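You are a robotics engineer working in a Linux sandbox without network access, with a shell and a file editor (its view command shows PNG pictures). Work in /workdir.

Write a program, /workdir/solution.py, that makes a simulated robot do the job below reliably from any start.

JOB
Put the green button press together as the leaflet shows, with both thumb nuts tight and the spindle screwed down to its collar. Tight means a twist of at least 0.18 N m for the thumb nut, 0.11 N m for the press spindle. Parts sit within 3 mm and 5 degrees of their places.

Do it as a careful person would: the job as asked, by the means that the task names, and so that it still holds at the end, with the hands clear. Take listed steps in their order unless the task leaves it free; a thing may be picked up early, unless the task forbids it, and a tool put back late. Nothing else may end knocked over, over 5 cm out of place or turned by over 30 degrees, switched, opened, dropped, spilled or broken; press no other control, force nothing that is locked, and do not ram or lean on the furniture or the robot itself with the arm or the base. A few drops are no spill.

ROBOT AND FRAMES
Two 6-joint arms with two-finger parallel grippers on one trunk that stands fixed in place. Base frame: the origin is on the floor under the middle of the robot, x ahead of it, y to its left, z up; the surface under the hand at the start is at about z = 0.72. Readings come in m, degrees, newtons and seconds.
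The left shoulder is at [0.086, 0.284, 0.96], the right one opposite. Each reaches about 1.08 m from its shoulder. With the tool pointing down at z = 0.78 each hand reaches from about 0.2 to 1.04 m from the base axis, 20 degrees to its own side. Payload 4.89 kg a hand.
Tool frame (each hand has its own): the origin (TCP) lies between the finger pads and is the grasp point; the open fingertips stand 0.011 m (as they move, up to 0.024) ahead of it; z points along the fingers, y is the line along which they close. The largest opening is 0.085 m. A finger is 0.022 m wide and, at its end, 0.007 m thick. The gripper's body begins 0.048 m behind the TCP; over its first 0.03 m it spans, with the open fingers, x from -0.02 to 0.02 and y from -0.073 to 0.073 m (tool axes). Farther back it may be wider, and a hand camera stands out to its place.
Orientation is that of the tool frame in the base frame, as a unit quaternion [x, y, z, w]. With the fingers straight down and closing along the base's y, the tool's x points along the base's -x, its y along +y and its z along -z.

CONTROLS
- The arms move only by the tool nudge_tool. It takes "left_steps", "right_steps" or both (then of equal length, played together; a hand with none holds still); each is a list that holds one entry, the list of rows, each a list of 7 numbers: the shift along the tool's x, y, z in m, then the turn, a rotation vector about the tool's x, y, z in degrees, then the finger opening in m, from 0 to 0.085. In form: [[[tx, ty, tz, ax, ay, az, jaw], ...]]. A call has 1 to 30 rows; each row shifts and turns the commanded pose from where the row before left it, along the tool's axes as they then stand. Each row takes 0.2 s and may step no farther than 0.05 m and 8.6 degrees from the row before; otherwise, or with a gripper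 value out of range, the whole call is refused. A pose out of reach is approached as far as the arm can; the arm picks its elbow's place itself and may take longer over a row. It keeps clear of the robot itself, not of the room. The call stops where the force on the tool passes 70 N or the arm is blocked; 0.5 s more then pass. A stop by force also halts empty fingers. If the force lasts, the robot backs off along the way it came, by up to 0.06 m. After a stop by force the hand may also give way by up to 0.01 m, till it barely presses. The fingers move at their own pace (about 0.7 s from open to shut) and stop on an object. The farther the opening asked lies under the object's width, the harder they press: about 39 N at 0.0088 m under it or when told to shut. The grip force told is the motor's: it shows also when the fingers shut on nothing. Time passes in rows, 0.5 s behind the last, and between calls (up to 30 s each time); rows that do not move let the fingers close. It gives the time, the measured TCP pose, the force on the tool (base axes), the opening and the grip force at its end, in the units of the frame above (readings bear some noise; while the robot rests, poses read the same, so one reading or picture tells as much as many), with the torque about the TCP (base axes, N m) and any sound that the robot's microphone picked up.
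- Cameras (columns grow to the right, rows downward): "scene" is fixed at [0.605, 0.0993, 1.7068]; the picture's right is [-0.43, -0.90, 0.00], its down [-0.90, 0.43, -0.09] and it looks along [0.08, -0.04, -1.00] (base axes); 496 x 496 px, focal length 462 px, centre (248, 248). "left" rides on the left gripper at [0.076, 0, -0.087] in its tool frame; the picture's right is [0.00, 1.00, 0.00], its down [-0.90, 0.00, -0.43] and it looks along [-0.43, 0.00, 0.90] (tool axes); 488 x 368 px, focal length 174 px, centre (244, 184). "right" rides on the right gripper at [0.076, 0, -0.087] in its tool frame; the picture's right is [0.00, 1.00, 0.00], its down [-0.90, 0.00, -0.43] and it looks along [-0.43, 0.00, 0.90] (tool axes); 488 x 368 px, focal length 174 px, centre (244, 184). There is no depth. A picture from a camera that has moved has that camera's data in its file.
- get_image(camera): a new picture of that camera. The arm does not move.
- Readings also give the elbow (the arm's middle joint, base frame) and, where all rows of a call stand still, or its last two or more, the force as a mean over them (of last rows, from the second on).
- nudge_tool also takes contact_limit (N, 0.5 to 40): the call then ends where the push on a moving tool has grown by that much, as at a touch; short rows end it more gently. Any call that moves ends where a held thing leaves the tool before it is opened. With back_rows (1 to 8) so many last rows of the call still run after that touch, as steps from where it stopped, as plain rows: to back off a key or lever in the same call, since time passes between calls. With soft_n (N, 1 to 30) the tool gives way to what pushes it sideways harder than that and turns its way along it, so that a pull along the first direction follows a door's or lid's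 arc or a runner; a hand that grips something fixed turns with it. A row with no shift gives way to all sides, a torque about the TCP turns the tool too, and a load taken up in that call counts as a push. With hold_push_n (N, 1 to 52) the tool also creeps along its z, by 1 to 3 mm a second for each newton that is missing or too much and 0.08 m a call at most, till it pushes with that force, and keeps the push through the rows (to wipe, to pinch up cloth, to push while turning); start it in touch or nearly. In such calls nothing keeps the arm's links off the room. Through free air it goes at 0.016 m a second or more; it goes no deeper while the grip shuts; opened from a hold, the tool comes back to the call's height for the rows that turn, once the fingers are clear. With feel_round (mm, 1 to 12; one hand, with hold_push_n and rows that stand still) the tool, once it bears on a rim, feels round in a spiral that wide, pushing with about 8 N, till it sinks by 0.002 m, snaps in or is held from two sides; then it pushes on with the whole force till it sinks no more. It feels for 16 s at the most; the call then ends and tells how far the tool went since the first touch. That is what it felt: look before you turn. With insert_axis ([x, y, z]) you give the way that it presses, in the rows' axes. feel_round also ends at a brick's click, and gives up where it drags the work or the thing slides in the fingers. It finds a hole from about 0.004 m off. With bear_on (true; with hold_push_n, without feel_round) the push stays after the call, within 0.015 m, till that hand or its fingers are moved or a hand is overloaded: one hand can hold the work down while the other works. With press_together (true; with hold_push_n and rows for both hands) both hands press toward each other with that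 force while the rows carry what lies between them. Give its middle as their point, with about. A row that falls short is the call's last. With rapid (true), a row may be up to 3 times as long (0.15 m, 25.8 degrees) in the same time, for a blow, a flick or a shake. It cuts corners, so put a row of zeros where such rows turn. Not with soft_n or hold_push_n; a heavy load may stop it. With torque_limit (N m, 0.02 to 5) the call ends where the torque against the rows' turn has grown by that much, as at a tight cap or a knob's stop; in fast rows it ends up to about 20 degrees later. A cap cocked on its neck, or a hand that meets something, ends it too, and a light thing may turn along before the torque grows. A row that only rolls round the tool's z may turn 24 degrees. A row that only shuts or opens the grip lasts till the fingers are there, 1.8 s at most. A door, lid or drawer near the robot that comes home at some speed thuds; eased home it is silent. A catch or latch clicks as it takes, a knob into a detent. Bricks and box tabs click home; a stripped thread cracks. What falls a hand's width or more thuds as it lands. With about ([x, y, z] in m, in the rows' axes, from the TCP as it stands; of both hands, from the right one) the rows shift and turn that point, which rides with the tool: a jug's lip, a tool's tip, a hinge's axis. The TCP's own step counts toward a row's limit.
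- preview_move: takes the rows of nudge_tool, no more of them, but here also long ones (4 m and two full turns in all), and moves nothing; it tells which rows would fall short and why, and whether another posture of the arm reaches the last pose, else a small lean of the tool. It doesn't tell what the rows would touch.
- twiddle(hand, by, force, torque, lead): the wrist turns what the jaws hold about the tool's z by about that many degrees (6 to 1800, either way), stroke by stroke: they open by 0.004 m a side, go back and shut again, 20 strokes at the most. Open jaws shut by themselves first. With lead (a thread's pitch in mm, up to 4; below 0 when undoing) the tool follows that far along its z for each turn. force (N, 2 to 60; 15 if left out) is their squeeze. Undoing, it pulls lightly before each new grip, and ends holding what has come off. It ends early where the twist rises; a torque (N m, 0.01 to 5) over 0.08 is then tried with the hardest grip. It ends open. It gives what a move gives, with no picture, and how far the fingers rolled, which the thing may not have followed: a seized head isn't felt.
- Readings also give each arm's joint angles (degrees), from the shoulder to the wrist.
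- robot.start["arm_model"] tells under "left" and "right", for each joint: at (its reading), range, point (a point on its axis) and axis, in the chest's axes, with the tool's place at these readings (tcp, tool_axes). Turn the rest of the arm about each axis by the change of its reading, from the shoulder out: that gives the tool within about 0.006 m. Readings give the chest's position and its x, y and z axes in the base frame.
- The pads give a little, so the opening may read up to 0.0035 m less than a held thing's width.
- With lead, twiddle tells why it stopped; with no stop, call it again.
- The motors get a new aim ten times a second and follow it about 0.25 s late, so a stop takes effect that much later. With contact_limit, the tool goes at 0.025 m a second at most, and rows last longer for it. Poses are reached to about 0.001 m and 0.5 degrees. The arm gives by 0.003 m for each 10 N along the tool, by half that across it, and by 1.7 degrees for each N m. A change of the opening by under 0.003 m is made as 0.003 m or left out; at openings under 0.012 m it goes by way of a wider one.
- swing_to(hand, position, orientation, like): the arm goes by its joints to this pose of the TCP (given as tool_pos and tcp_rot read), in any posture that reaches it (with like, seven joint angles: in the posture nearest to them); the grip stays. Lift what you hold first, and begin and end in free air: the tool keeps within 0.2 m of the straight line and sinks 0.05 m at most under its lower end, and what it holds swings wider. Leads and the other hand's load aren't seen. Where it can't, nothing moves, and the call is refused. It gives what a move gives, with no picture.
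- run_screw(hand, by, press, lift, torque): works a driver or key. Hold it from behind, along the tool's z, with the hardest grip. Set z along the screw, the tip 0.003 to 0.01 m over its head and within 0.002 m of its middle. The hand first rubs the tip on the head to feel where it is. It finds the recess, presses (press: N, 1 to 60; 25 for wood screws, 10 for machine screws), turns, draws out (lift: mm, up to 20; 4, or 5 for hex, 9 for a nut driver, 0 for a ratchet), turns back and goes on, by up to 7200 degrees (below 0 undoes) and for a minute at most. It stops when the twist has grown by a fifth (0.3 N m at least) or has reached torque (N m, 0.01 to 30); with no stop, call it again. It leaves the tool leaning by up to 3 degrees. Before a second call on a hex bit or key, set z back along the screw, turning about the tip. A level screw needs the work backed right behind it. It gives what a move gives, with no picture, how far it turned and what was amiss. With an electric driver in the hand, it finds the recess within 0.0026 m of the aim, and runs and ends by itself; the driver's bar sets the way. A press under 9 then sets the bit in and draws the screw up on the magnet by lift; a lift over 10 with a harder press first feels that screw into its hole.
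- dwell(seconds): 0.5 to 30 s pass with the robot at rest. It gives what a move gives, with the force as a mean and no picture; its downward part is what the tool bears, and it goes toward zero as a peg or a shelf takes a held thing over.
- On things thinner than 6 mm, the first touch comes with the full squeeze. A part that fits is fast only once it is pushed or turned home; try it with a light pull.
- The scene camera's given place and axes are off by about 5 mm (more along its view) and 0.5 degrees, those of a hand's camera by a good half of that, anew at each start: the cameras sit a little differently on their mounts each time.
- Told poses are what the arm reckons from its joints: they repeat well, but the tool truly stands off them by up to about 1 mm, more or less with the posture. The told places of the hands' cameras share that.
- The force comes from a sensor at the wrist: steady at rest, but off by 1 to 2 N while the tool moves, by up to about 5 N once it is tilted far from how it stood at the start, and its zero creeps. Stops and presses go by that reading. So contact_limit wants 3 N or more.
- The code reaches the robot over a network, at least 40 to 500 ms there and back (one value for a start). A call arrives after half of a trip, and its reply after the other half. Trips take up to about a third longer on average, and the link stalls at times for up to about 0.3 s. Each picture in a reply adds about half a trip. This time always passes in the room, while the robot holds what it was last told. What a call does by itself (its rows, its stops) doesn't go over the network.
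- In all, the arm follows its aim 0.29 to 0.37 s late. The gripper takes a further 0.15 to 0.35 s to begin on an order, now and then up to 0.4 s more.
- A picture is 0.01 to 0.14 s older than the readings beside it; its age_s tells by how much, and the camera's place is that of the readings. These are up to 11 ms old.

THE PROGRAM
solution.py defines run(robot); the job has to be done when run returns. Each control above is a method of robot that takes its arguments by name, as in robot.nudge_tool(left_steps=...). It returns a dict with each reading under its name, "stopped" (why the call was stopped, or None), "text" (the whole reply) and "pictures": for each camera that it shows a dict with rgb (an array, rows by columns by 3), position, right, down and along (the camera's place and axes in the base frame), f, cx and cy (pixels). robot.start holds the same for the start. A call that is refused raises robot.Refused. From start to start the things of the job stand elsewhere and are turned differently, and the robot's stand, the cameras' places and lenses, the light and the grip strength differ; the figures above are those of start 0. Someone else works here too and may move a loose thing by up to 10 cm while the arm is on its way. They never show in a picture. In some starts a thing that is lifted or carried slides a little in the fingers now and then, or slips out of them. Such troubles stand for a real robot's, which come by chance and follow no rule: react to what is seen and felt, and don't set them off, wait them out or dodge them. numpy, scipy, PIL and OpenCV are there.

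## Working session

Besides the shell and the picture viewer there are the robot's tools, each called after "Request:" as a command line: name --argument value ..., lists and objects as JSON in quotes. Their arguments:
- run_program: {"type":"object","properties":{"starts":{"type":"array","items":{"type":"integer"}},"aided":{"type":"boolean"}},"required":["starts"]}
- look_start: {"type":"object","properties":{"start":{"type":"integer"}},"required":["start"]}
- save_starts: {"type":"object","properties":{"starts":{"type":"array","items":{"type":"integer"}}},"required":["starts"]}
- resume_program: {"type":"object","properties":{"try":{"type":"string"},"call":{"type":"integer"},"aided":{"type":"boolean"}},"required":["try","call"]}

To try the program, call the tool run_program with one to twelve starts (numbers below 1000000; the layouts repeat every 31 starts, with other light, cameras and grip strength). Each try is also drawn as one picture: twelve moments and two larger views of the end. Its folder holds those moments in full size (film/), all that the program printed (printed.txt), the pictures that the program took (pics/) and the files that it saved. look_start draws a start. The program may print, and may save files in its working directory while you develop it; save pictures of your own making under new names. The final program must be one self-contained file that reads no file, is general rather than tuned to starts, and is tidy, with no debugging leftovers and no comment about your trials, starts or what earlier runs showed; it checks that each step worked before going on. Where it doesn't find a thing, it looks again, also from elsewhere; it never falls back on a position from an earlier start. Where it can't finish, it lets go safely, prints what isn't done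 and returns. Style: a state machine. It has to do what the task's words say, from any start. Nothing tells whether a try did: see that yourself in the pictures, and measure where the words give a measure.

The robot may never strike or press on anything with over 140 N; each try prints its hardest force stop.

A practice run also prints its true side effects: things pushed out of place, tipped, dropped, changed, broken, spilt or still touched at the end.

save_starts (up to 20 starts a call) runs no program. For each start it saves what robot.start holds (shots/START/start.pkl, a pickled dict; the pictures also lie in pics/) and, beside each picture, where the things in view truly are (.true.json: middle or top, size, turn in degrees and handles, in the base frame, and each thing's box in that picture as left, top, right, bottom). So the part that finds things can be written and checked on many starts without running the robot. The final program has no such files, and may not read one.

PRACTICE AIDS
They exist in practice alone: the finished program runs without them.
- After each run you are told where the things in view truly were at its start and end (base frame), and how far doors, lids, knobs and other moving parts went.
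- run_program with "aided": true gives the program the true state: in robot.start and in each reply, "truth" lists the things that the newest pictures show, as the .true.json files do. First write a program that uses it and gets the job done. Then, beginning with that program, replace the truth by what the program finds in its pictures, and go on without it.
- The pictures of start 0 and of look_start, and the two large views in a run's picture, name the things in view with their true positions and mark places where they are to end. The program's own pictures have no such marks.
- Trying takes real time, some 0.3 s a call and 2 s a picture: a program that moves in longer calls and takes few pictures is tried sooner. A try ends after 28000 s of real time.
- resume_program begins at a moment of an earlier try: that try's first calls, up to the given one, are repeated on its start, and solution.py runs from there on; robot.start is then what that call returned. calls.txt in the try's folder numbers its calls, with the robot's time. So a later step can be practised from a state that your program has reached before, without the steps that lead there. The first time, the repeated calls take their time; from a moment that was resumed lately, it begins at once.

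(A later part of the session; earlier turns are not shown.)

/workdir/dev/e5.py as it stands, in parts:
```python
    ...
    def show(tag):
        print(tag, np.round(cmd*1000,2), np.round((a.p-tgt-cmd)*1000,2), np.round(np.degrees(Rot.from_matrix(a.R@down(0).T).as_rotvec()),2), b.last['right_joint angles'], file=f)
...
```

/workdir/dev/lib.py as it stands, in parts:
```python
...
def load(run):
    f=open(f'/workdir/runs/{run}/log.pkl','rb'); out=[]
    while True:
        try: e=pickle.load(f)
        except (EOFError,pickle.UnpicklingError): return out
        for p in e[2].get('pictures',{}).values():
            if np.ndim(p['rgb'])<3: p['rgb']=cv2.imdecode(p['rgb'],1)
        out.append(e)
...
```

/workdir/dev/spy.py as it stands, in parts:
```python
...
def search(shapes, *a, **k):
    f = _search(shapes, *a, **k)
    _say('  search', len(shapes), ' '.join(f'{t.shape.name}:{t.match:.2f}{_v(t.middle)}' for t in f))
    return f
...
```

Request:
run_program --starts '[1,2,3,4,5,6,7,13]'

```text
start 1: the program ran to its end; ended at 1163 s after 452 calls; force stops 0; side effects: none; picture: runs/013_start1/film.png
truly, at the start (base frame, m): lower die middle [0.764, -0.231, 0.737], turned 99.0 degrees; die ring middle [0.742, -0.129, 0.731], turned 96.0 degrees; die spring middle [0.574, 0.175, 0.746], turned 59.0 degrees; die spring middle [0.639, -0.055, 0.746], turned 84.0 degrees; ram plate middle [0.633, 0.272, 0.726], turned -24.0 degrees; upper die middle [0.865, -0.228, 0.737], turned 43.0 degrees; press bridge middle [0.809, 0.251, 0.73], turned 139.0 degrees; thumb nut middle [0.58, -0.1, 0.727], turned 167.0 degrees; thumb nut middle [0.756, -0.297, 0.727], turned 152.0 degrees; press spindle middle [0.867, -0.003, 0.736],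 turned 66.0 degrees; large flower button middle [0.655, -0.369, 0.724], turned 106.0 degrees; spindle block middle [0.825, -0.105, 0.74], turned -90.0 degrees; press base middle [0.735, 0.025, 0.788], turned -90.0 degrees; large flower button middle [0.739, -0.371, 0.724], turned -125.0 degrees
truly, at the end (base frame, m): lower die middle [0.735, 0.025, 0.749], turned 129.0 degrees; die ring middle [0.736, 0.026, 0.767], turned 125.0 degrees; die spring middle [0.735, -0.035, 0.768], turned 46.0 degrees; die spring middle [0.736, 0.085, 0.768], turned 95.0 degrees; ram plate middle [0.736, 0.025, 0.8], turned -90.0 degrees; upper die middle [0.736, 0.026, 0.799], turned 89.0 degrees; press bridge middle [0.735, 0.025, 0.842], turned 90.0 degrees; thumb nut middle [0.735, -0.035, 0.855], turned -77.0 degrees; thumb nut middle [0.735, 0.085, 0.855], turned -59.0 degrees; press spindle middle [0.735, 0.025, 0.856], turned 132.0 degrees; brooch back middle [0.64, -0.49, 0.735], turned -95.0 degrees; brooch back middle [0.64, -0.555, 0.735], turned 4.0 degrees; large flower button middle [0.655, -0.369, 0.724], turned 106.0 degrees; brooch back middle [0.64, -0.62, 0.735], turned 103.0 degrees; brooch jig middle [0.727, -0.555, 0.728], turned -90.0 degrees; large flower button middle [0.739, -0.371, 0.724], turned -125.0 degrees
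Setback: the base is not where it was.
The press is put together.

start 2: the program ran to its end; ended at 1001 s after 441 calls; force stops 0; side effects: none; picture: runs/013_start2/film.png
truly, at the start (base frame, m): lower die middle [0.642, -0.076, 0.737], turned 123.0 degrees; die ring middle [0.746, -0.269, 0.731], turned 100.0 degrees; die spring middle [0.832, -0.129, 0.746], turned 54.0 degrees; die spring middle [0.648, 0.013, 0.746], turned 146.0 degrees; ram plate middle [0.714, 0.131, 0.726], turned -106.0 degrees; upper die middle [0.584, -0.228, 0.737], turned 112.0 degrees; press bridge middle [0.798, 0.15, 0.73], turned 94.0 degrees; thumb nut middle [0.847, -0.352, 0.727], turned 97.0 degrees; thumb nut middle [0.835, -0.065, 0.727], turned -148.0 degrees; press spindle middle [0.477, -0.248, 0.736], turned -78.0 degrees; large flower button middle [0.655, -0.469, 0.724], turned 106.0 degrees; large flower button middle [0.739, -0.471, 0.724], turned -125.0 degrees; spindle block middle [0.825, -0.205, 0.74], turned -90.0 degrees; large flower button middle [0.826, -0.47, 0.724], turned 4.0 degrees; press base middle [0.735, -0.075, 0.788], turned -90.0 degrees; brooch back middle [0.64, -0.59, 0.735], turned -95.0 degrees
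truly, at the end (base frame, m): lower die middle [0.735, -0.075, 0.749], turned 138.0 degrees; die ring middle [0.736, -0.075, 0.767], turned 146.0 degrees; die spring middle [0.735, -0.016, 0.768], turned 144.0 degrees; ram plate middle [0.736, -0.075, 0.8], turned -90.0 degrees; press bridge middle [0.736, -0.076, 0.842], turned 90.0 degrees; thumb nut middle [0.735, -0.015, 0.855], turned -128.0 degrees; thumb nut middle [0.735, -0.135, 0.855], turned -96.0 degrees; press spindle middle [0.736, -0.076, 0.856], turned -164.0 degrees; large flower button middle [0.655, -0.469, 0.724], turned 106.0 degrees; brooch back middle [0.64, -0.59, 0.735], turned -95.0 degrees; large flower button middle [0.739, -0.471, 0.724], turned -125.0 degrees
The press is put together.

start 3: the program ran to its end; ended at 428 s after 217 calls; force stops 0; side effects: none; picture: runs/013_start3/film.png
truly, at the start (base frame, m): lower die middle [0.59, 0.035, 0.737], turned 70.0 degrees; die ring middle [0.945, 0.036, 0.731], turned -108.0 degrees; die spring middle [0.974, 0.108, 0.746], turned 83.0 degrees; die spring middle [0.759, 0.165, 0.746], turned 48.0 degrees; ram plate middle [0.706, -0.02, 0.726], turned 57.0 degrees; upper die middle [0.94, -0.241, 0.737], turned 17.0 degrees; press bridge middle [0.927, 0.171, 0.73], turned 11.0 degrees; thumb nut middle [0.643, -0.16, 0.727], turned -116.0 degrees; thumb nut middle [0.59, -0.207, 0.727], turned 77.0 degrees; press spindle middle [0.834, -0.27, 0.736], turned -170.0 degrees; press base middle [0.835, -0.025, 0.788], turned -90.0 degrees; large flower button middle [0.755, -0.419, 0.724], turned 106.0 degrees
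truly, at the end (base frame, m): lower die middle [0.835, -0.026, 0.749], turned 71.0 degrees; die ring middle [0.945, 0.036, 0.731], turned -108.0 degrees; die spring middle [0.974, 0.108, 0.746], turned 83.0 degrees; die spring middle [0.759, 0.165, 0.746], turned 48.0 degrees; ram plate middle [0.706, -0.02, 0.726], turned 57.0 degrees; upper die middle [0.94, -0.241, 0.737], turned 17.0 degrees; press bridge middle [0.927, 0.171, 0.73], turned 11.0 degrees; thumb nut middle [0.643, -0.16, 0.727], turned -116.0 degrees; thumb nut middle [0.59, -0.207, 0.727], turned 77.0 degrees; press spindle middle [0.834, -0.27, 0.736], turned -170.0 degrees; press base middle [0.835, -0.025, 0.788], turned -90.0 degrees; spindle block middle [0.925, -0.155, 0.74], turned -90.0 degrees; press leaflet middle [1.125, 0.057, 0.853], turned -91.0 degrees; large flower button middle [0.839, -0.421, 0.724], turned -125.0 degrees; large flower button middle [0.755, -0.419, 0.724], turned 106.0 degrees; large flower button middle [0.926, -0.42, 0.724], turned 4.0 degrees
Setback: the lower die is not home yet.
Setback: the lower die does not go in.
Setback: the lower die is not home yet.
Setback: the lower die does not go in.
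Setback: the lower die is not home yet.
Setback: the lower die does not go in.
Setback: the lower die is not home yet.
Setback: the lower die does not go in.
Setback: the lower die is not home yet.
Not done: lower die, die ring, die spring, die spring, ram plate, upper die, press bridge, thumb nut, thumb nut, press spindle

start 4: the program ran to its end; ended at 412 s after 164 calls; force stops 0; side effects: none; picture: runs/013_start4/film.png
truly, at the start (base frame, m): lower die middle [0.779, -0.252, 0.737], turned -32.0 degrees; die ring middle [0.697, 0.1, 0.731], turned -15.0 degrees; die spring middle [0.699, 0.021, 0.746], turned -33.0 degrees; die spring middle [0.872, 0.062, 0.746], turned 149.0 degrees; ram plate middle [0.842, 0.225, 0.726], turned 118.0 degrees; upper die middle [0.75, 0.173, 0.737], turned -69.0 degrees; press bridge middle [0.558, 0.186, 0.73], turned -28.0 degrees; thumb nut middle [0.916, -0.213, 0.727], turned 154.0 degrees; thumb nut middle [0.796, -0.136, 0.727], turned 63.0 degrees; press spindle middle [0.651, -0.123, 0.736], turned 39.0 degrees; press base middle [0.785, 0.025, 0.788], turned -90.0 degrees; large flower button middle [0.705, -0.369, 0.724], turned 106.0 degrees; brooch back middle [0.69, -0.49, 0.735], turned -95.0 degrees; large flower button middle [0.789, -0.371, 0.724], turned -125.0 degrees; brooch back middle [0.69, -0.555, 0.735], turned 4.0 degrees; press leaflet middle [1.068, 0.112, 0.853], turned -90.0 degrees
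truly, at the end (base frame, m): lower die middle [0.872, 0.019, 0.737], turned -84.0 degrees; die ring middle [0.697, 0.1, 0.731], turned -15.0 degrees; die spring middle [0.699, 0.021, 0.746], turned -33.0 degrees; die spring middle [0.922, 0.11, 0.732], turned -81.0 degrees; ram plate middle [0.842, 0.225, 0.726], turned 118.0 degrees; upper die middle [0.75, 0.173, 0.737], turned -69.0 degrees; press bridge middle [0.558, 0.186, 0.73], turned -28.0 degrees; thumb nut middle [0.916, -0.213, 0.727], turned 154.0 degrees; thumb nut middle [0.796, -0.136, 0.727], turned 63.0 degrees; press spindle middle [0.651, -0.123, 0.736], turned 39.0 degrees; brooch back middle [0.69, -0.49, 0.735], turned -95.0 degrees; brooch back middle [0.69, -0.555, 0.735], turned 4.0 degrees; large flower button middle [0.705, -0.369, 0.724], turned 106.0 degrees
Setback: the lower die is not home yet.
Setback: the lower die slipped out of the fingers.
Setback: the lower die is not where it was.
Setback: the lower die is not where it was.
Setback: the left arm was stopped: the arm fell short.
Setback: the lower die is not where it was.
Setback: the lower die is not where it was.
Setback: the left arm was stopped: the arm fell short.
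Setback: the lower die is not where it was.
Not done: lower die, die ring, die spring, die spring, ram plate, upper die, press bridge, thumb nut, thumb nut, press spindle

start 5: the program ran to its end; ended at 1157 s after 455 calls; force stops 0; side effects: none; picture: runs/013_start5/film.png
truly, at the start (base frame, m): lower die middle [0.674, 0.034, 0.737], turned 36.0 degrees; die ring middle [0.86, -0.34, 0.731], turned 113.0 degrees; die spring middle [0.885, 0.175, 0.746], turned -10.0 degrees; die spring middle [0.67, -0.031, 0.746], turned -145.0 degrees; ram plate middle [0.624, 0.226, 0.726], turned 172.0 degrees; upper die middle [0.658, -0.224, 0.737], turned 55.0 degrees; press bridge middle [0.753, 0.129, 0.73], turned 6.0 degrees; thumb nut middle [0.737, -0.345, 0.727], turned -100.0 degrees; thumb nut middle [0.59, -0.215, 0.727], turned -91.0 degrees; press spindle middle [0.95, -0.283, 0.736], turned -63.0 degrees; spindle block middle [0.875, -0.155, 0.74], turned -90.0 degrees; large flower button middle [0.705, -0.419, 0.724], turned 106.0 degrees; press base middle [0.785, -0.025, 0.788], turned -90.0 degrees; large flower button middle [0.789, -0.421, 0.724], turned -125.0 degrees; large flower button middle [0.876, -0.42, 0.724], turned 4.0 degrees; brooch back middle [0.69, -0.54, 0.735], turned -95.0 degrees
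truly, at the end (base frame, m): lower die middle [0.785, -0.025, 0.749], turned 21.0 degrees; die ring middle [0.785, -0.025, 0.767], turned 158.0 degrees; die spring middle [0.785, -0.085, 0.768], turned -21.0 degrees; die spring middle [0.785, 0.035, 0.768], turned -128.0 degrees; ram plate middle [0.784, -0.025, 0.8], turned 90.0 degrees; upper die middle [0.785, -0.024, 0.799], turned 100.0 degrees; press bridge middle [0.785, -0.025, 0.842], turned -90.0 degrees; thumb nut middle [0.785, 0.035, 0.855], turned 48.0 degrees; thumb nut middle [0.785, -0.085, 0.855], turned 30.0 degrees; press spindle middle [0.785, -0.025, 0.856], turned -129.0 degrees; brooch back middle [0.69, -0.54, 0.735], turned -95.0 degrees; large flower button middle [0.705, -0.419, 0.724], turned 106.0 degrees; brooch back middle [0.69, -0.605, 0.735], turned 4.0 degrees
The press is put together.

start 6: the program ran to its end; ended at 1076 s after 456 calls; force stops 0; side effects: none; picture: runs/013_start6/film.png
truly, at the start (base frame, m): lower die middle [0.684, -0.118, 0.737], turned 21.0 degrees; die ring middle [0.644, 0.05, 0.731], turned -63.0 degrees; die spring middle [0.627, 0.222, 0.746], turned 63.0 degrees; die spring middle [0.732, 0.272, 0.746], turned 85.0 degrees; ram plate middle [0.754, 0.148, 0.726], turned -164.0 degrees; upper die middle [0.946, -0.149, 0.737], turned -119.0 degrees; press bridge middle [0.905, 0.193, 0.73], turned -70.0 degrees; thumb nut middle [0.613, -0.073, 0.727], turned 126.0 degrees; thumb nut middle [0.801, -0.199, 0.727], turned -104.0 degrees; press spindle middle [0.901, 0.014, 0.736], turned 133.0 degrees; large flower button middle [0.705, -0.419, 0.724], turned 106.0 degrees; spindle block middle [0.875, -0.155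, 0.74], turned -90.0 degrees; large flower button middle [0.789, -0.421, 0.724], turned -125.0 degrees; press base middle [0.785, -0.025, 0.788], turned -90.0 degrees; large flower button middle [0.876, -0.42, 0.724], turned 4.0 degrees; brooch back middle [0.69, -0.54, 0.735], turned -95.0 degrees
truly, at the end (base frame, m): lower die middle [0.785, -0.025, 0.749], turned 37.0 degrees; die ring middle [0.784, -0.025, 0.767], turned -92.0 degrees; die spring middle [0.785, -0.085, 0.768], turned 27.0 degrees; die spring middle [0.785, 0.035, 0.768], turned 67.0 degrees; ram plate middle [0.784, -0.024, 0.8], turned 90.0 degrees; upper die middle [0.784, -0.024, 0.799], turned -90.0 degrees; press bridge middle [0.786, -0.025, 0.842], turned -90.0 degrees; thumb nut middle [0.785, 0.035, 0.855], turned -98.0 degrees; thumb nut middle [0.785, -0.085, 0.855], turned 31.0 degrees; press spindle middle [0.786, -0.025, 0.856], turned 135.0 degrees; brooch back middle [0.69, -0.54, 0.735], turned -95.0 degrees; large flower button middle [0.705, -0.419, 0.724], turned 106.0 degrees; brooch back middle [0.69, -0.605, 0.735], turned 4.0 degrees
Setback: the base is not where it was.
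The press is put together.

start 7: the program ran to its end; ended at 1009 s after 448 calls; force stops 0; side effects: none; picture: runs/013_start7/film.png
truly, at the start (base frame, m): lower die middle [0.689, -0.022, 0.737], turned 35.0 degrees; die ring middle [0.859, -0.086, 0.731], turned 80.0 degrees; die spring middle [0.612, 0.194, 0.746], turned 116.0 degrees; die spring middle [0.879, 0.202, 0.746], turned 134.0 degrees; ram plate middle [0.64, 0.308, 0.726], turned -169.0 degrees; upper die middle [0.633, 0.114, 0.737], turned 58.0 degrees; press bridge middle [0.83, 0.358, 0.73], turned 109.0 degrees; thumb nut middle [0.723, -0.165, 0.727], turned -42.0 degrees; thumb nut middle [0.877, 0.132, 0.727], turned -47.0 degrees; press spindle middle [0.84, -0.16, 0.736], turned 174.0 degrees; large flower button middle [0.705, -0.269, 0.724], turned 106.0 degrees; spindle block middle [0.875, -0.005, 0.74], turned -90.0 degrees; press base middle [0.785, 0.125, 0.788], turned -90.0 degrees; large flower button middle [0.789, -0.271, 0.724], turned -125.0 degrees; large flower button middle [0.876, -0.27, 0.724], turned 4.0 degrees; brooch back middle [0.69, -0.39, 0.735], turned -95.0 degrees
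truly, at the end (base frame, m): lower die middle [0.786, 0.125, 0.749], turned 5.0 degrees; die ring middle [0.786, 0.124, 0.767], turned 80.0 degrees; die spring middle [0.785, 0.184, 0.768], turned 122.0 degrees; die spring middle [0.785, 0.064, 0.768], turned 130.0 degrees; ram plate middle [0.786, 0.124, 0.8], turned 90.0 degrees; upper die middle [0.786, 0.124, 0.799], turned 28.0 degrees; press bridge middle [0.786, 0.125, 0.842], turned 90.0 degrees; thumb nut middle [0.786, 0.185, 0.855], turned 91.0 degrees; thumb nut middle [0.785, 0.065, 0.855], turned 120.0 degrees; press spindle middle [0.786, 0.125, 0.856], turned 150.0 degrees; brooch back middle [0.69, -0.455, 0.735], turned 4.0 degrees; brooch back middle [0.69, -0.39, 0.735], turned -95.0 degrees; brooch back middle [0.69, -0.52, 0.735], turned 103.0 degrees
Setback: the base is not where it was.
The press is put together.

start 13: the program ran to its end; ended at 1033 s after 473 calls; force stops 0; side effects: none; picture: runs/013_start13/film.png
truly, at the start (base frame, m): lower die middle [0.694, 0.098, 0.737], turned -151.0 degrees; die ring middle [0.762, -0.179, 0.731], turned 33.0 degrees; die spring middle [0.815, -0.138, 0.746], turned 81.0 degrees; die spring middle [0.552, 0.112, 0.746], turned -92.0 degrees; ram plate middle [0.782, 0.222, 0.726], turned 81.0 degrees; upper die middle [0.974, -0.154, 0.737], turned 42.0 degrees; press bridge middle [0.605, -0.013, 0.73], turned 150.0 degrees; thumb nut middle [0.974, -0.049, 0.727], turned 29.0 degrees; thumb nut middle [0.747, -0.069, 0.727], turned -3.0 degrees; press spindle middle [0.856, -0.224, 0.736], turned 176.0 degrees; press base middle [0.856, 0.043, 0.788], turned -45.0 degrees
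truly, at the end (base frame, m): lower die middle [0.856, 0.042, 0.749], turned -152.0 degrees; die ring middle [0.856, 0.042, 0.767], turned 16.0 degrees; die spring middle [0.813, 0.085, 0.768], turned 100.0 degrees; die spring middle [0.898, 0.0, 0.768], turned -93.0 degrees; ram plate middle [0.855, 0.043, 0.8], turned -45.0 degrees; upper die middle [0.855, 0.044, 0.799], turned -3.0 degrees; press bridge middle [0.856, 0.042, 0.842], turned 135.0 degrees; thumb nut middle [0.898, 0.0, 0.855], turned 120.0 degrees; thumb nut middle [0.813, 0.085, 0.855], turned 127.0 degrees; press spindle middle [0.856, 0.042, 0.856], turned -154.0 degrees
The press is put together.
```

```bash
cd /workdir; python3 - <<'EOF'
import re
for s in (1,2,5,6,7,13):
    Ls=open(f'/workdir/runs/013_start{s}/log.txt').read().split('\n')
    for i,l in enumerate(Ls):
        if 'torque grew' in l:
            seq=[float(re.search(r'M\[.*, (.*)\]',x).group(1)) for x in Ls[i:i+20] if 'M[' in x]
            print(s,re.search(r'row \d+',l).group(0),' '.join(f'{v:.2f}' for v in seq), [x[-60:] for x in Ls[i+1:i+20] if not re.search(r'w[\d.]+ $',x)])
EOF
grep -h -i "crack\|sound\|thud\|click" runs/013_*/log.txt | cut -c1-200 | head; python3 - <<'EOF'
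exec(open('/workdir/dev/lib.py').read())
ks=set()
for s in (4,):
  for n,kw,d in load(f'013_start{s}'):
    if n=='nudge_tool': ks|=set(d)
print(ks)
EOF
```

```text
1 row 10 -0.25 0.01 0.01 0.01 0.01 0.03 0.23 0.21 0.23 0.25 0.32 0.26 0.30 0.26 0.36 0.25 0.30 0.31 0.02 0.02 []
1 row 9 -0.29 0.00 -0.01 -0.01 -0.05 -0.04 0.10 0.11 -0.05 0.04 0.10 0.05 0.19 0.27 0.33 0.25 0.24 0.32 0.00 -0.01 []
1 row 24 -0.03 0.01 0.00 0.01 0.01 0.01 0.40 0.96 1.31 1.39 1.41 1.42 1.13 1.10 1.08 1.06 1.00 0.91 0.00 0.01 []
2 row 14 -0.26 0.00 -0.01 -0.01 -0.02 0.01 0.17 0.16 0.16 0.16 0.14 0.13 0.13 0.15 0.09 0.09 0.07 0.02 0.01 0.01 []
2 row 10 -0.15 0.00 0.00 0.00 0.01 0.02 0.21 0.14 0.14 0.15 0.13 0.13 0.12 0.13 0.10 0.07 0.06 0.03 -0.02 -0.01 []
2 row 24 -0.20 0.00 -0.01 -0.01 -0.02 -0.01 0.18 0.19 0.17 0.51 0.71 0.68 0.65 0.61 0.63 0.59 0.55 0.55 -0.02 -0.01 []
5 row 9 -0.29 0.02 0.01 0.03 0.01 -0.01 0.16 0.16 0.15 0.14 0.11 0.02 0.08 0.11 0.15 0.19 0.23 0.27 0.01 0.02 []
5 row 11 -0.25 -0.01 0.01 0.01 0.01 0.02 0.20 0.20 0.20 0.24 0.21 0.20 0.23 0.16 0.17 0.17 0.20 0.15 0.01 0.02 []
5 row 24 -0.16 0.03 0.02 0.03 0.03 0.03 0.22 0.20 0.22 0.21 0.36 0.79 0.74 0.73 0.69 0.65 0.64 0.59 0.03 0.02 []
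6 row 9 -0.18 0.00 0.00 0.00 0.01 -0.03 0.12 0.11 0.08 0.04 0.02 0.06 0.14 0.15 0.18 0.21 0.30 0.26 0.01 0.01 []
6 row 10 -0.25 0.02 0.01 0.01 0.01 0.01 0.19 0.21 0.16 0.19 0.15 0.21 0.17 0.14 0.13 0.09 0.13 0.13 0.02 0.03 []
6 row 24 -0.19 0.01 0.00 0.01 0.01 0.01 0.21 0.57 1.04 0.87 0.82 0.83 0.81 0.77 0.75 0.72 0.70 0.63 0.00 -0.01 []
7 row 9 -0.20 0.01 0.03 0.03 0.02 0.00 0.17 0.14 0.12 0.10 0.05 0.13 0.15 0.19 0.16 0.21 0.22 0.25 0.01 0.01 []
7 row 9 -0.14 0.01 0.01 0.00 -0.05 -0.07 0.02 0.04 0.02 0.19 0.21 0.24 0.24 0.31 0.30 0.36 0.31 0.30 0.02 0.02 []
7 row 24 -0.21 0.00 0.01 0.01 0.03 0.02 0.22 0.20 0.23 0.24 0.22 0.21 0.25 0.34 0.36 0.53 0.65 0.76 0.00 -0.01 []
13 row 8 0.01 0.02 0.06 0.04 0.06 0.03 0.17 0.21 0.30 0.16 0.23 0.26 0.18 0.22 0.17 0.18 0.14 0.10 0.01 0.00 []
13 row 12 -0.02 -0.03 -0.02 -0.02 0.00 0.12 0.24 0.19 0.23 0.22 0.33 0.27 0.24 0.28 0.33 0.21 0.25 0.21 -0.01 -0.01 []
13 row 3 -0.21 -0.03 -0.02 -0.01 -0.02 -0.03 0.18 0.17 0.16 0.15 0.17 0.16 0.18 0.37 0.36 0.31 0.16 0.17 0.00 -0.01 []
{'left_tcp_rot', 'left_contact_force', 'right_mean force', 'right_contact_force', 'left_width', 'time_s', 'right_joint angles', 'right_gripper_force', 'right_moment', 'pictures', 'taken', 'chest axes', 'left_moment', 'right_elbow', 'arm_model', 'left_tool_pos', 'stopped in row 4 (left hand)', "right joints allow a turn about the tool's z of", 'left_elbow', 'stopped in row 3 (right hand)', 'right_width', "left joints allow a turn about the tool's z of", 'left_mean force', 'left_joint angles', 'left_gripper_force', 'left hand out of reach, approached as far as the arm can', 'stopped', 'right_tool_pos', 'chest position', 'text', 'right_tcp_rot'}
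```

```bash
cd /workdir/runs; cat > /workdir/dev/show.sh <<'EOF'
#!/bin/sh
# show.sh RUN FROM TO : log lines between calls
awk -v a=$2 -v b=$3 '/^    [0-9]+ t/{n=$1} n>=a&&n<=b' /workdir/runs/$1/log.txt | sed 's/contact_limit/cl/; s/torque_limit/tl/; s/hold_push_n/hp/; s/ M\[[^]]*\]//; s/stopped in row/row/; s/: the force on the tool changed.*/ touch/; s/ ([a-z]* hand)//; s/^ *//' | cut -c1-${4:-170}
EOF
chmod +x ../dev/show.sh; ../dev/show.sh 013_start3 26 66 | grep -v "^[0-9]* t[0-9]* [lr] [0-9]*  p"; echo; ../dev/show.sh 013_start4 30 72 | grep -v "^[0-9]* t[0-9]* [lr] 3  p"
```

```text
27 t76 l 6 {'cl': 8} p(591.1 35.5 755.5) F(-0.3 -0.3 0.5) w47.3 
== carry call 29 step 0
fit[see_hold] lower die m0.61 at(-0.3 0.0 18.2) d(0.1 0.0 -0.6) r(0.0 1.2 -0.0)
fit[follow_press] press base m0.76 at(835.9 -25.1 787.8) d(0.3 -0.0 0.0) r(-0.0 -0.0 -0.1)
== insert call 33 step 0
38 t94 l 2 {'cl': 4} p(835.9 -25.0 776.3) F(-0.4 0.0 -1.3) w33.7 row 2 touch
39 t96 l 2 {'cl': 4} p(835.5 -25.0 767.4) F(0.5 -0.4 0.8) w33.7 row 2 touch
== check call 41 step 0
fit[follow_press] press base m0.68 at(835.8 -24.8 787.8) d(-0.0 0.3 0.0) r(-0.0 0.0 0.0)
fit[check] lower die m0.60 at(835.4 -25.1 750.7) d(-0.4 -0.3 1.9) r(0.0 -0.1 -0.0)
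fit[check] lower die m0.61 at(834.8 -25.0 752.6) d(-1.0 -0.2 -1.1) r(-0.1 -0.1 0.0)
fit[check] lower die m0.59 at(834.1 -25.0 754.7) d(-1.7 -0.2 -4.0) r(-0.1 -0.0 0.0)
== choose call 45 step 0
== approach call 45 step 0
fit[approach] lower die m0.43 at(835.2 -23.6 752.6) d(0.4 1.4 -0.0) r(0.0 0.0 -0.0)
== grasp call 47 step 0
49 t112 l 7 {'cl': 8} p(834.8 -23.8 771.5) F(0.0 -0.2 0.5) w46.7 
== carry call 51 step 0
fit[see_hold] lower die m0.61 at(-0.5 0.1 21.3) d(-0.4 0.1 2.3) r(0.1 1.9 -0.0)
fit[follow_press] press base m0.75 at(835.9 -24.9 787.8) d(0.0 -0.1 0.0) r(-0.0 0.0 -0.0)
== insert call 55 step 0
58 t126 l 2 {'cl': 4} p(835.7 -25.0 781.1) F(-0.5 -0.6 -0.6) w34.0 row 2 touch
59 t127 l 2 {'cl': 4} p(835.6 -25.0 781.0) F(-0.9 -0.1 0.5) w34.0 row 2 touch
60 t133 l 2 {'hp': 8, 'feel_round': 4} p(835.0 -24.5 772.2) F(-0.3 -0.5 -1.4) w33.7 row 2: it sank and bears again, or is held from two sides; the commanded pose is now t
61 t134 l 1 {'cl': 4} p(835.3 -24.6 772.0) F(-0.5 -0.8 0.7) w33.7 row 1 touch
62 t145 l 2 {'hp': 8, 'feel_round': 4} p(833.6 -24.7 771.8) F(1.8 -0.4 0.4) w33.7 row 2: it sank and bears again, or is held from two sides; the commanded pose is now th
63 t146 l 1 {'cl': 4} p(833.6 -24.7 771.8) F(0.8 -0.3 0.0) w33.7 row 1 touch
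!!  insert Trouble('the lower die does not go in')
== recover call 63 step 0
== set_down call 64 step 0
66 t153 l 4 {'cl': 5} p(626.5 9.4 760.2) F(-0.2 -0.6 -0.9) w33.7 row 4 touch

31 t82 r 5  p(785.2 24.4 911.0) F(0.6 0.1 -1.4) w33.9 
fit[see_hold] lower die m0.67 at(0.6 -0.1 18.4) d(0.3 -0.1 -0.9) r(-0.0 2.2 0.0)
fit[follow_press] press base m0.79 at(785.0 24.6 787.8) d(-0.3 0.1 0.0) r(0.0 0.0 0.0)
== insert call 32 step 0
33 t85 r 8  p(785.5 24.4 911.7) F(0.0 0.3 -1.7) w33.9 
34 t87 r 5  p(785.6 25.1 786.1) F(0.4 0.0 -1.5) w33.9 
35 t89 r 3 {'cl': 4} p(785.8 25.2 768.2) F(0.0 -0.3 0.7) w33.9 row 3 touch
36 t91 r 1  p(785.8 25.2 768.2) F(0.3 -0.1 0.7) w46.7 
== check call 37 step 0
38 t94 r 7  p(752.9 89.4 899.6) F(0.4 0.4 0.1) w84.8 
40 t97 r 5  p(785.3 24.7 899.8) F(0.5 0.5 0.0) w84.8 
fit[follow_press] press base m0.72 at(785.1 24.9 787.8) d(0.0 0.2 -0.0) r(0.0 0.0 -0.0)
fit[check] lower die m0.63 at(785.4 24.5 750.9) d(0.3 -0.4 2.1) r(-0.4 0.3 0.0)
fit[check] lower die m0.64 at(785.0 24.3 752.7) d(-0.1 -0.6 -1.0) r(-0.2 0.3 0.0)
fit[check] lower die m0.62 at(784.6 24.1 754.7) d(-0.5 -0.8 -4.1) r(-0.1 0.2 0.0)
== choose call 41 step 0
== approach call 41 step 0
42 t102 r 19  p(420.0 -449.5 1020.3) F(0.2 0.1 0.1) w84.8 
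43 t107 l 20  p(784.1 24.0 831.4) F(-0.4 -0.1 0.2) w85.1 
fit[approach] lower die m0.64 at(785.2 25.2 752.7) d(0.2 0.9 -0.0) r(0.0 0.0 -0.1)
== grasp call 44 step 0
46 t113 l 6 {'cl': 8} p(784.3 25.3 771.2) F(-0.2 -0.1 0.6) w47.4 
47 t115 l 1  p(784.4 25.4 771.3) F(0.2 0.5 1.0) w33.9 
48 t117 l 4  p(784.2 25.4 830.7) F(-0.3 -0.3 -0.1) w0.0 row 4: the held thing left the tool; the commanded pose is now the measured one
!!  grasp Trouble('the lower die slipped out of the fingers')
== recover call 48 step 0
49 t119 l 1  p(784.2 25.4 830.6) F(-0.4 -0.3 0.0) w42.2 
50 t120 l 4  p(784.0 25.5 890.9) F(-0.5 -0.3 0.1) w42.2 
== check call 50 step 0
51 t122 l 5  p(753.3 -39.9 900.0) F(-0.3 -0.1 0.2) w84.8 
53 t125 l 5  p(784.9 25.0 900.2) F(0.0 -0.1 0.4) w84.8 
fit[follow_press] press base m0.75 at(785.5 24.5 787.8) d(0.4 -0.4 0.0) r(0.0 -0.0 0.0)
fit[check] lower die m0.06 at(785.8 24.1 748.9) d(0.3 -0.4 0.2) r(0.0 0.0 0.0)
fit[check] lower die m0.04 at(785.8 23.9 753.8) d(0.3 -0.6 0.0) r(-0.1 -0.0 0.0)
fit[check] lower die m0.03 at(785.9 24.3 758.8) d(0.3 -0.2 0.1) r(-0.1 -0.0 0.0)
== look_near call 54 step 0
55 t128 l 8  p(785.0 24.8 901.2) F(-1.1 -0.3 0.5) w84.8 
57 t133 l 20  p(785.0 24.9 901.7) F(0.0 0.0 0.0) w84.8 
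search 1 
== choose call 58 step 0
== seek call 58 step 0
59 t137 l 9  p(643.1 196.8 909.8) F(-0.5 -0.6 0.2) w84.8 
61 t140 l 9  p(853.3 218.5 910.1) F(-0.5 0.1 -0.2) w84.8 
63 t146 l 19  p(784.6 37.4 910.0) F(-0.3 0.1 0.4) w84.8 
65 t152 l 24  p(774.2 27.5 910.0) F(-0.2 0.2 0.3) w84.8 
67 t156 l 18  p(419.4 449.6 1019.8) F(-0.1 -0.9 0.2) w84.8 
68 t160 r 13  p(645.3 -142.3 911.4) F(0.3 -0.7 0.3) w84.8 
70 t163 r 9  p(856.0 -161.5 913.0) F(-0.1 0.6 -0.1) w84.8 
72 t168 r 18  p(784.5 18.1 912.3) F(0.1 0.1 -0.2) w84.8 
```

```bash
cd /workdir/dev; ls -la . tmp; wc -l p*.py; cat build.sh; cat p0_head.py p1_shapes.py
```

```text
.:
total 128
drwxr-xr-x 2 agent agent  4096 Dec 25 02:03 .
drwxr-xr-x 9 agent agent  4096 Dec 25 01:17 ..
-rwxr-xr-x 1 agent agent   317 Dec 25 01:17 build.sh
-rw-r--r-- 1 agent agent   634 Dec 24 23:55 e1.py
-rw-r--r-- 1 agent agent  1359 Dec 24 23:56 e2.py
-rw-r--r-- 1 agent agent  1967 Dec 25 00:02 e3.py
-rw-r--r-- 1 agent agent  1541 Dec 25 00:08 e4.py
-rw-r--r-- 1 agent agent  1084 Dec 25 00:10 e5.py
-rw-r--r-- 1 agent agent  3149 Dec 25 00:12 e6.py
-rw-r--r-- 1 agent agent  2394 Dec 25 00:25 e7.py
-rw-r--r-- 1 agent agent  1195 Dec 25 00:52 e8.py
-rw-r--r-- 1 agent agent  2291 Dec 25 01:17 lib.py
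-rw-r--r-- 1 agent agent  2615 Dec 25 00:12 motion.py
-rw-r--r-- 1 agent agent  1937 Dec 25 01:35 p0_head.py
-rw-r--r-- 1 agent agent 11691 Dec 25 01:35 p1_shapes.py
-rw-r--r-- 1 agent agent 13355 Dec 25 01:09 p2_vision.py
-rw-r--r-- 1 agent agent  5790 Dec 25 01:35 p3_motion.py
-rw-r--r-- 1 agent agent  6996 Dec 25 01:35 p4_plan.py
-rw-r--r-- 1 agent agent 18440 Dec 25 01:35 p5_job.py
-rwxr-xr-x 1 agent agent   339 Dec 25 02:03 show.sh
-rw-r--r-- 1 agent agent  3084 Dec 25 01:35 spy.py
   70 p0_head.py
  225 p1_shapes.py
  274 p2_vision.py
  124 p3_motion.py
  137 p4_plan.py
  406 p5_job.py
 1236 total
#!/bin/sh
cd /workdir/dev; cat p[0-9]_*.py > /workdir/tmp/clean.py; python3 -m pyflakes /workdir/tmp/clean.py 2>/dev/null
if [ "$1" = final ]; then cp /workdir/tmp/clean.py ../solution.py; else cat /workdir/tmp/clean.py spy.py $1 > ../solution.py; fi
python3 -m py_compile ../solution.py; wc -l /workdir/tmp/clean.py
"""Puts the button press together: a state machine over two arms and their hand cameras."""
import copy
import functools
import itertools
import math
from collections import namedtuple

import cv2
import numpy as np
from scipy.spatial.transform import Rotation

TABLE = 0.72
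OPEN = 0.085
X, Y, Z = np.eye(3)


# ---------------------------------------------------------------- poses

def turn(axis, degrees):
    return cv2.Rodrigues(math.radians(degrees) * np.asarray(axis, float))[0]


def heading(vector):
    return math.degrees(math.atan2(vector[1], vector[0]))


def wrap(degrees, period=360.0):
    return (degrees + period / 2) % period - period / 2


def gap(a, b):
    """Distance between two points as seen from above."""
    return math.hypot(a[0] - b[0], a[1] - b[1])


class Pose:
    def __init__(self, p=(0, 0, 0), R=None):
        self.p = np.array(p, float)
        self.R = np.eye(3) if R is None else np.array(R, float)

    def __matmul__(self, other):
        return Pose(self.p + self.R @ other.p, self.R @ other.R)

    def __call__(self, points):
        return np.asarray(points, float) @ self.R.T + self.p

    def inverse(self):
        return Pose(-self.p @ self.R, self.R.T)

    def shifted(self, by):
        return Pose(self.p + by, self.R)

    def at_height(self, z):
        return Pose((self.p[0], self.p[1], z), self.R)

    def turned(self, R, about):
        return Pose(about + R @ (self.p - about), R @ self.R)

    def tilt(self, axis=Z):
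        """The angle between its z and the axis."""
        return math.degrees(math.acos(max(-1.0, min(1.0, self.R[:, 2] @ axis))))

    def angle_to(self, other):
        return math.degrees(Rotation.from_matrix(self.R.T @ other.R).magnitude())


def tool_axes(yaw, lean=0.0):
    """Fingers down. At yaw 0 the camera is on the robot's side, and a lean points the fingers ahead."""
    return turn(Z, yaw) @ turn(Y, -lean) @ np.diag([-1.0, 1.0, -1.0])


# ---------------------------------------------------------------- shapes (mm, z up from the underside)

class Prism:
    """A convex outline (counterclockwise) drawn up from z0 to z1; a cylinder if it has a radius."""

    def __init__(self, outline, z0, z1, trust=1.0, radius=None):
        self.outline = np.array(outline, float) / 1000
        self.z0, self.z1, self.trust = z0 / 1000, z1 / 1000, trust
        self.radius = radius and radius / 1000
        self.middle = self.outline.mean(0)
        sides = np.roll(self.outline, -1, 0) - self.outline
        out = np.c_[sides[:, 1], -sides[:, 0], np.zeros(len(sides))]
        out /= np.linalg.norm(out, axis=1, keepdims=True)
        self.normals = np.vstack([out, Z, -Z])
        self.offsets = np.r_[(out[:, :2] * self.outline).sum(1), self.z1, -self.z0]
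        self.corners = np.vstack([np.c_[self.outline, np.full(len(sides), z)] for z in (self.z0, self.z1)])

    def depth_outside(self, points):
        return (points @ self.normals.T - self.offsets).max(-1)

    def hides(self, points, eye, grown):
        start = points @ self.normals.T - self.offsets - grown
        rate = (eye - points) @ self.normals.T
        cross = -start / np.where(np.abs(rate) < 1e-9, 1e-9, rate)
        enter = np.where(rate < 0, cross, 0).max(1)
        leave = np.where(rate >= 0, cross, 1).min(1)
        return enter < leave

    def rim(self, z):
        """Points along the outline at a height, with their tangents."""
        if self.radius:
            count = int(np.clip(self.radius * 2400, 14, 44))
            a = np.arange(count) * 2 * np.pi / count
            flat = self.middle + self.radius * np.c_[np.cos(a), np.sin(a)]
            along = np.c_[-np.sin(a), np.cos(a)]
        else:
            flat, along = [], []
            for a, b in zip(self.outline, np.roll(self.outline, -1, 0)):
                length = np.linalg.norm(b - a)
                count = max(1, round(length / 0.005))
                flat += [a + (b - a) * (k + 1) / (count + 1) for k in range(count)]
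                along += [(b - a) / length] * count
        return np.c_[flat, np.full(len(flat), z)], np.c_[along, np.zeros(len(flat))]

    def skin(self):
        """Points all over the surface."""
        heights = np.linspace(self.z0, self.z1, min(25, 2 + int((self.z1 - self.z0) / 0.008)))
        low, high = self.outline.min(0), self.outline.max(0)
        xs, ys = (np.linspace(a, b, min(25, 2 + int((b - a) / 0.007))) for a, b in zip(low, high))
        ends = np.array(list(itertools.product(xs, ys, (self.z0, self.z1))))
        return np.vstack([self.rim(z)[0] for z in heights] + [ends[self.depth_outside(ends) < 1e-6]])

    def flanks(self, eye):
        """Points along the two sides that stand out as seen from the eye."""
        to_eye = eye[:2] - self.middle
        far = np.linalg.norm(to_eye)
        if self.radius and far > 1.3 * self.radius:
            a = math.atan2(to_eye[1], to_eye[0]) + np.array([1, -1]) * math.acos(self.radius / far)
            flat = self.middle + self.radius * np.c_[np.cos(a), np.sin(a)]
        elif self.radius:
            flat = np.zeros((0, 2))
        else:
            facing = self.normals[:-2] @ eye > self.offsets[:-2]
            flat = self.outline[facing != np.roll(facing, 1)]
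        heights = np.linspace(self.z0, self.z1, max(1, round((self.z1 - self.z0) / 0.004)) + 2)[1:-1]
        return np.array([(*f, z) for f in flat for z in heights]).reshape(-1, 3)


def polygon(radius, sides, x=0.0):
    a = np.arange(sides) * 2 * np.pi / sides
    return np.c_[x + radius * np.cos(a), radius * np.sin(a)]


def rod(diameter, z0, z1, x=0.0, trust=1.0):
    return Prism(polygon(diameter / 2, 16, x), z0, z1, trust, diameter / 2)


def box(x0, x1, y0, y1, z0, z1):
    return Prism([(x0, y0), (x1, y0), (x1, y1), (x0, y1)], z0, z1)


def slab(length, width, z1):
    return box(-length / 2, length / 2, -width / 2, width / 2, 0, z1)


class Shape:
    """Solid prisms, and bores whose rims show as further edges.

    sure is the share of its edges that pictures must bear out, inner the trust in edges inside its outline,
    and rests are the ways it can lie on the table, the usual one first.
    """

    def __init__(self, name, solids, bores=(), sure=0.45, inner=1.0, rests=(Pose(),)):
        self.name, self.solids, self.sure, self.inner, self.rests = name, solids, sure, inner, list(rests)
        self.height = max(s.z1 for s in solids)
        self.round = all(s.radius for s in solids)
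        self.skin = np.vstack([s.skin() for s in solids])
        rims = [(*s.rim(z), share * s.trust, 0)
                for s in solids for z, share in ((s.z1, 1.0), (s.z0, 0.4))]
        rims += [(*b.rim(z), b.trust, facing) for b in bores for z, facing in ((b.z1, 1), (b.z0, -1))]
        self.points = np.vstack([r[0] for r in rims])
        self.tangents = np.vstack([r[1] for r in rims])
        self.trust = np.concatenate([np.full(len(r[0]), r[2]) for r in rims])
        self.facing = np.concatenate([np.full(len(r[0]), r[3]) for r in rims])

    def hides(self, points, eye, grown=-0.0003):
        return np.any([s.hides(points, eye, grown) for s in self.solids], axis=0)

    def resting(self, tilt):
        """The pose in which it lies on the table over the origin, with its axis tilted."""
        R = turn(Y, -tilt)
        return Pose((-R[0, 2] * self.height / 2, 0, -(self.skin @ R[2]).min()), R)

    def yaws(self, rest):
        """The turns about the vertical that make it look different."""
        upright = abs(rest.R[2, 2]) > 0.99
        if self.round:
            return [0] if upright else range(0, 360, 10)
        return range(0, 180, 3) if upright else range(-60, 61, 3)

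    def edges(self, eye):
        """The edges that show from the eye (own frame): points, tangents and how far to trust them."""
        flanks = [(s.flanks(eye), 0.6 * s.trust) for s in self.solids]
        front = self.facing * (eye[2] - self.points[:, 2]) >= 0
        points = np.vstack([self.points[front]] + [f for f, _ in flanks])
        tangents = np.vstack([self.tangents[front]] + [np.tile(Z, (len(f), 1)) for f, _ in flanks])
        trust = np.concatenate([self.trust[front]] + [np.full(len(f), t) for f, t in flanks])
        if self.inner < 1:
            trust = trust * np.where(self.hides(points, 2 * points - eye), self.inner, 1)
        shown = ~self.hides(points, eye)
        return points[shown], tangents[shown], trust[shown]


class Part(Shape):
    """A shape that is handled: the jaws take it across width, between the heights in band."""

    def __init__(self, name, solids, bores, width, band, tilts=(0,), reversible=False, **looks):
        super().__init__(name, solids, bores, **looks)
        self.width, self.band = width / 1000, np.array(band) / 1000
        self.rests = [self.resting(tilt) for tilt in tilts]
        self.flip = Pose(self.height * Z, turn(Y, 180))
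        self.spins = [Pose(R=turn(Z, a)) for a in range(0, 360, 15 if self.round else 180)]
        if reversible:
            self.spins += [self.flip @ spin for spin in self.spins]

    def grip(self, lean, along=0.0, low=None):
        """The tool's pose in the part's frame, with the pads' lowest corner at the height low."""
        side, R = math.copysign(1, lean), tool_axes(0, lean)
        corner = (along + side * (0.019 * abs(lean) / 90 - PAD), 0, self.band[0] if low is None else low)
        return Pose(corner - R @ (side * PAD, 0, fingertip(self.width)), R)

    def grips(self):
        """Ways to hold it, each with what it costs."""
        leans = [0] + [s * a for a in (8, 16, 24, 32, 40, 50, 60, 72, 84) for s in (1, -1)]
        if not self.round:
            return [(abs(lean) / 40 + 40 * abs(along), self.grip(lean, along))
                    for lean in leans[:11] for along in (0, 0.02, -0.02, 0.045, -0.045)]
        return [(abs(lean) / 200 + cost, grip) for lean in leans for cost, grip in (
            (0, self.grip(lean)), (1, self.flip @ self.grip(lean, low=self.height - self.band[1] + 0.002)))]


POSTS, PAD = (-60, 60), 0.011
BASE = Shape("press base",
             [slab(176, 90, 22)] + [rod(12, 22, 112, x, 0.5) for x in POSTS]
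             + [rod(7.5, 112, 135.5, x, 0.5) for x in POSTS], [rod(26, 10, 22)])
BLOCK = Shape("spindle block", [slab(60, 60, 40)], [rod(13, 0, 40)])
LEAFLET = Shape("leaflet", [Prism([(0, 0), (193, 0), (193, 265)], 0, 420)], sure=0.35,
                rests=[Pose((0, 0.21, 0), turn(X, 90))])
LOWER_DIE = Part("lower die", [rod(24, 0, 10, trust=0.3), rod(34, 10, 24, trust=0.7), rod(24.5, 24, 33.5)], [],
                 34, (12, 24), (0, 90, 180), sure=0.38)
RING = Part("die ring", [rod(38, 0, 21.5)], [rod(25, 0, 21.5)], 38, (4, 21), (0, 90), reversible=True)
SPRING = Part("die spring", [rod(23.5, 0, 52)], [rod(12.5, 0, 52)], 24, (35, 52), (0, 90), reversible=True,
              sure=0.4)
RAM = Part("ram plate", [slab(160, 36, 12)], [rod(20, 0, 12)] + [rod(12.5, 0, 12, x) for x in POSTS],
           36, (2.5, 12), sure=0.55)
UPPER_DIE = Part("upper die", [rod(18, 0, 23.5), rod(29.5, 23.5, 33.5)], [], 30, (22, 33), (0, 76, 180), inner=0.4)
BRIDGE = Part("press bridge", [slab(160, 36, 16), rod(25.5, 16, 20)],
              [rod(13, 0, 20)] + [rod(8.5, 0, 16, x) for x in POSTS], 36, (3, 16), sure=0.55)
NUT = Part("thumb nut", [rod(16, 0, 5.5), rod(29.5, 5.5, 15)], [rod(7, 0, 15)], 30, (4, 15), (0, 180, 90))
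SPINDLE = Part("press spindle", [rod(7.5, 0, 22), rod(10, 22, 34), rod(21.5, 34, 39), rod(13, 39, 61),
                                 rod(43, 61, 75.5)], [], 47, (58, 75), (72, 180), sure=0.3, inner=0.1)
SPINDLE.rests[0] = SPINDLE.rests[0].shifted(0.0005 * Z)


def fingertip(opening):
    """How far the fingertips stand ahead of the TCP: they swing on links as they close."""
    return math.sqrt(0.0572 ** 2 - (opening / 2 - 0.005) ** 2) - 0.0322


class Gripper:
    """The hand's body at an opening, in the tool frame; its prisms are drawn along the tool's x."""

    def __init__(self, opening):
        half, tip = opening * 500, fingertip(opening) * 1000
        knuckle = 56 + 0.4 * half
        self.in_view = [box(-36, 36, -90, -48, -20, 20)]
        for side in (1, -1):
            for outline, depth in (
                    ([(half, tip), (half + 7.5, tip), (half + 8, tip - 38), (half, tip - 38)], 11),
                    ([(half + 7, tip - 12), (half + 28, tip - 41), (half + 7, tip - 50)], 8),
                    ([(half + 1, tip - 39), (half + 30, tip - 41), (knuckle, -70), (knuckle, -92), (10, -92)], 20)):
                self.in_view.append(Prism([(side * y, z) for y, z in outline][::-side], -depth, depth))
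        solids = self.in_view + [box(-41, 41, -300, -80, -41, 41), box(-22, 22, -128, -90, -56, -38),
                                 box(-16, 16, -130, -80, 38, 98)]
        self.normals = np.vstack([self.to_tool(s.normals) for s in solids])
        self.offsets = np.concatenate([s.offsets for s in solids])
        self.firsts = np.cumsum([0] + [len(s.offsets) for s in solids[:-1]])
        self.corners = np.vstack([self.to_tool(s.corners) for s in solids])

    @staticmethod
    def to_tool(points):
        return points[:, [2, 0, 1]]

    def room(self, tool, points):
        """The least distance to the table and the points, 0.03 at most."""
        local = tool.inverse()(points)
        local = local[(np.abs(local[:, :2]) < 0.13).all(1) & (local[:, 2] < 0.055)]
        outside = np.maximum.reduceat(local @ self.normals.T - self.offsets, self.firsts, axis=1)
        return min(outside.min(initial=0.03), tool(self.corners)[:, 2].min() - TABLE)


@functools.lru_cache(maxsize=None)
def gripper(opening):
    return Gripper(opening)ls: cannot access 'tmp': No such file or directory
```

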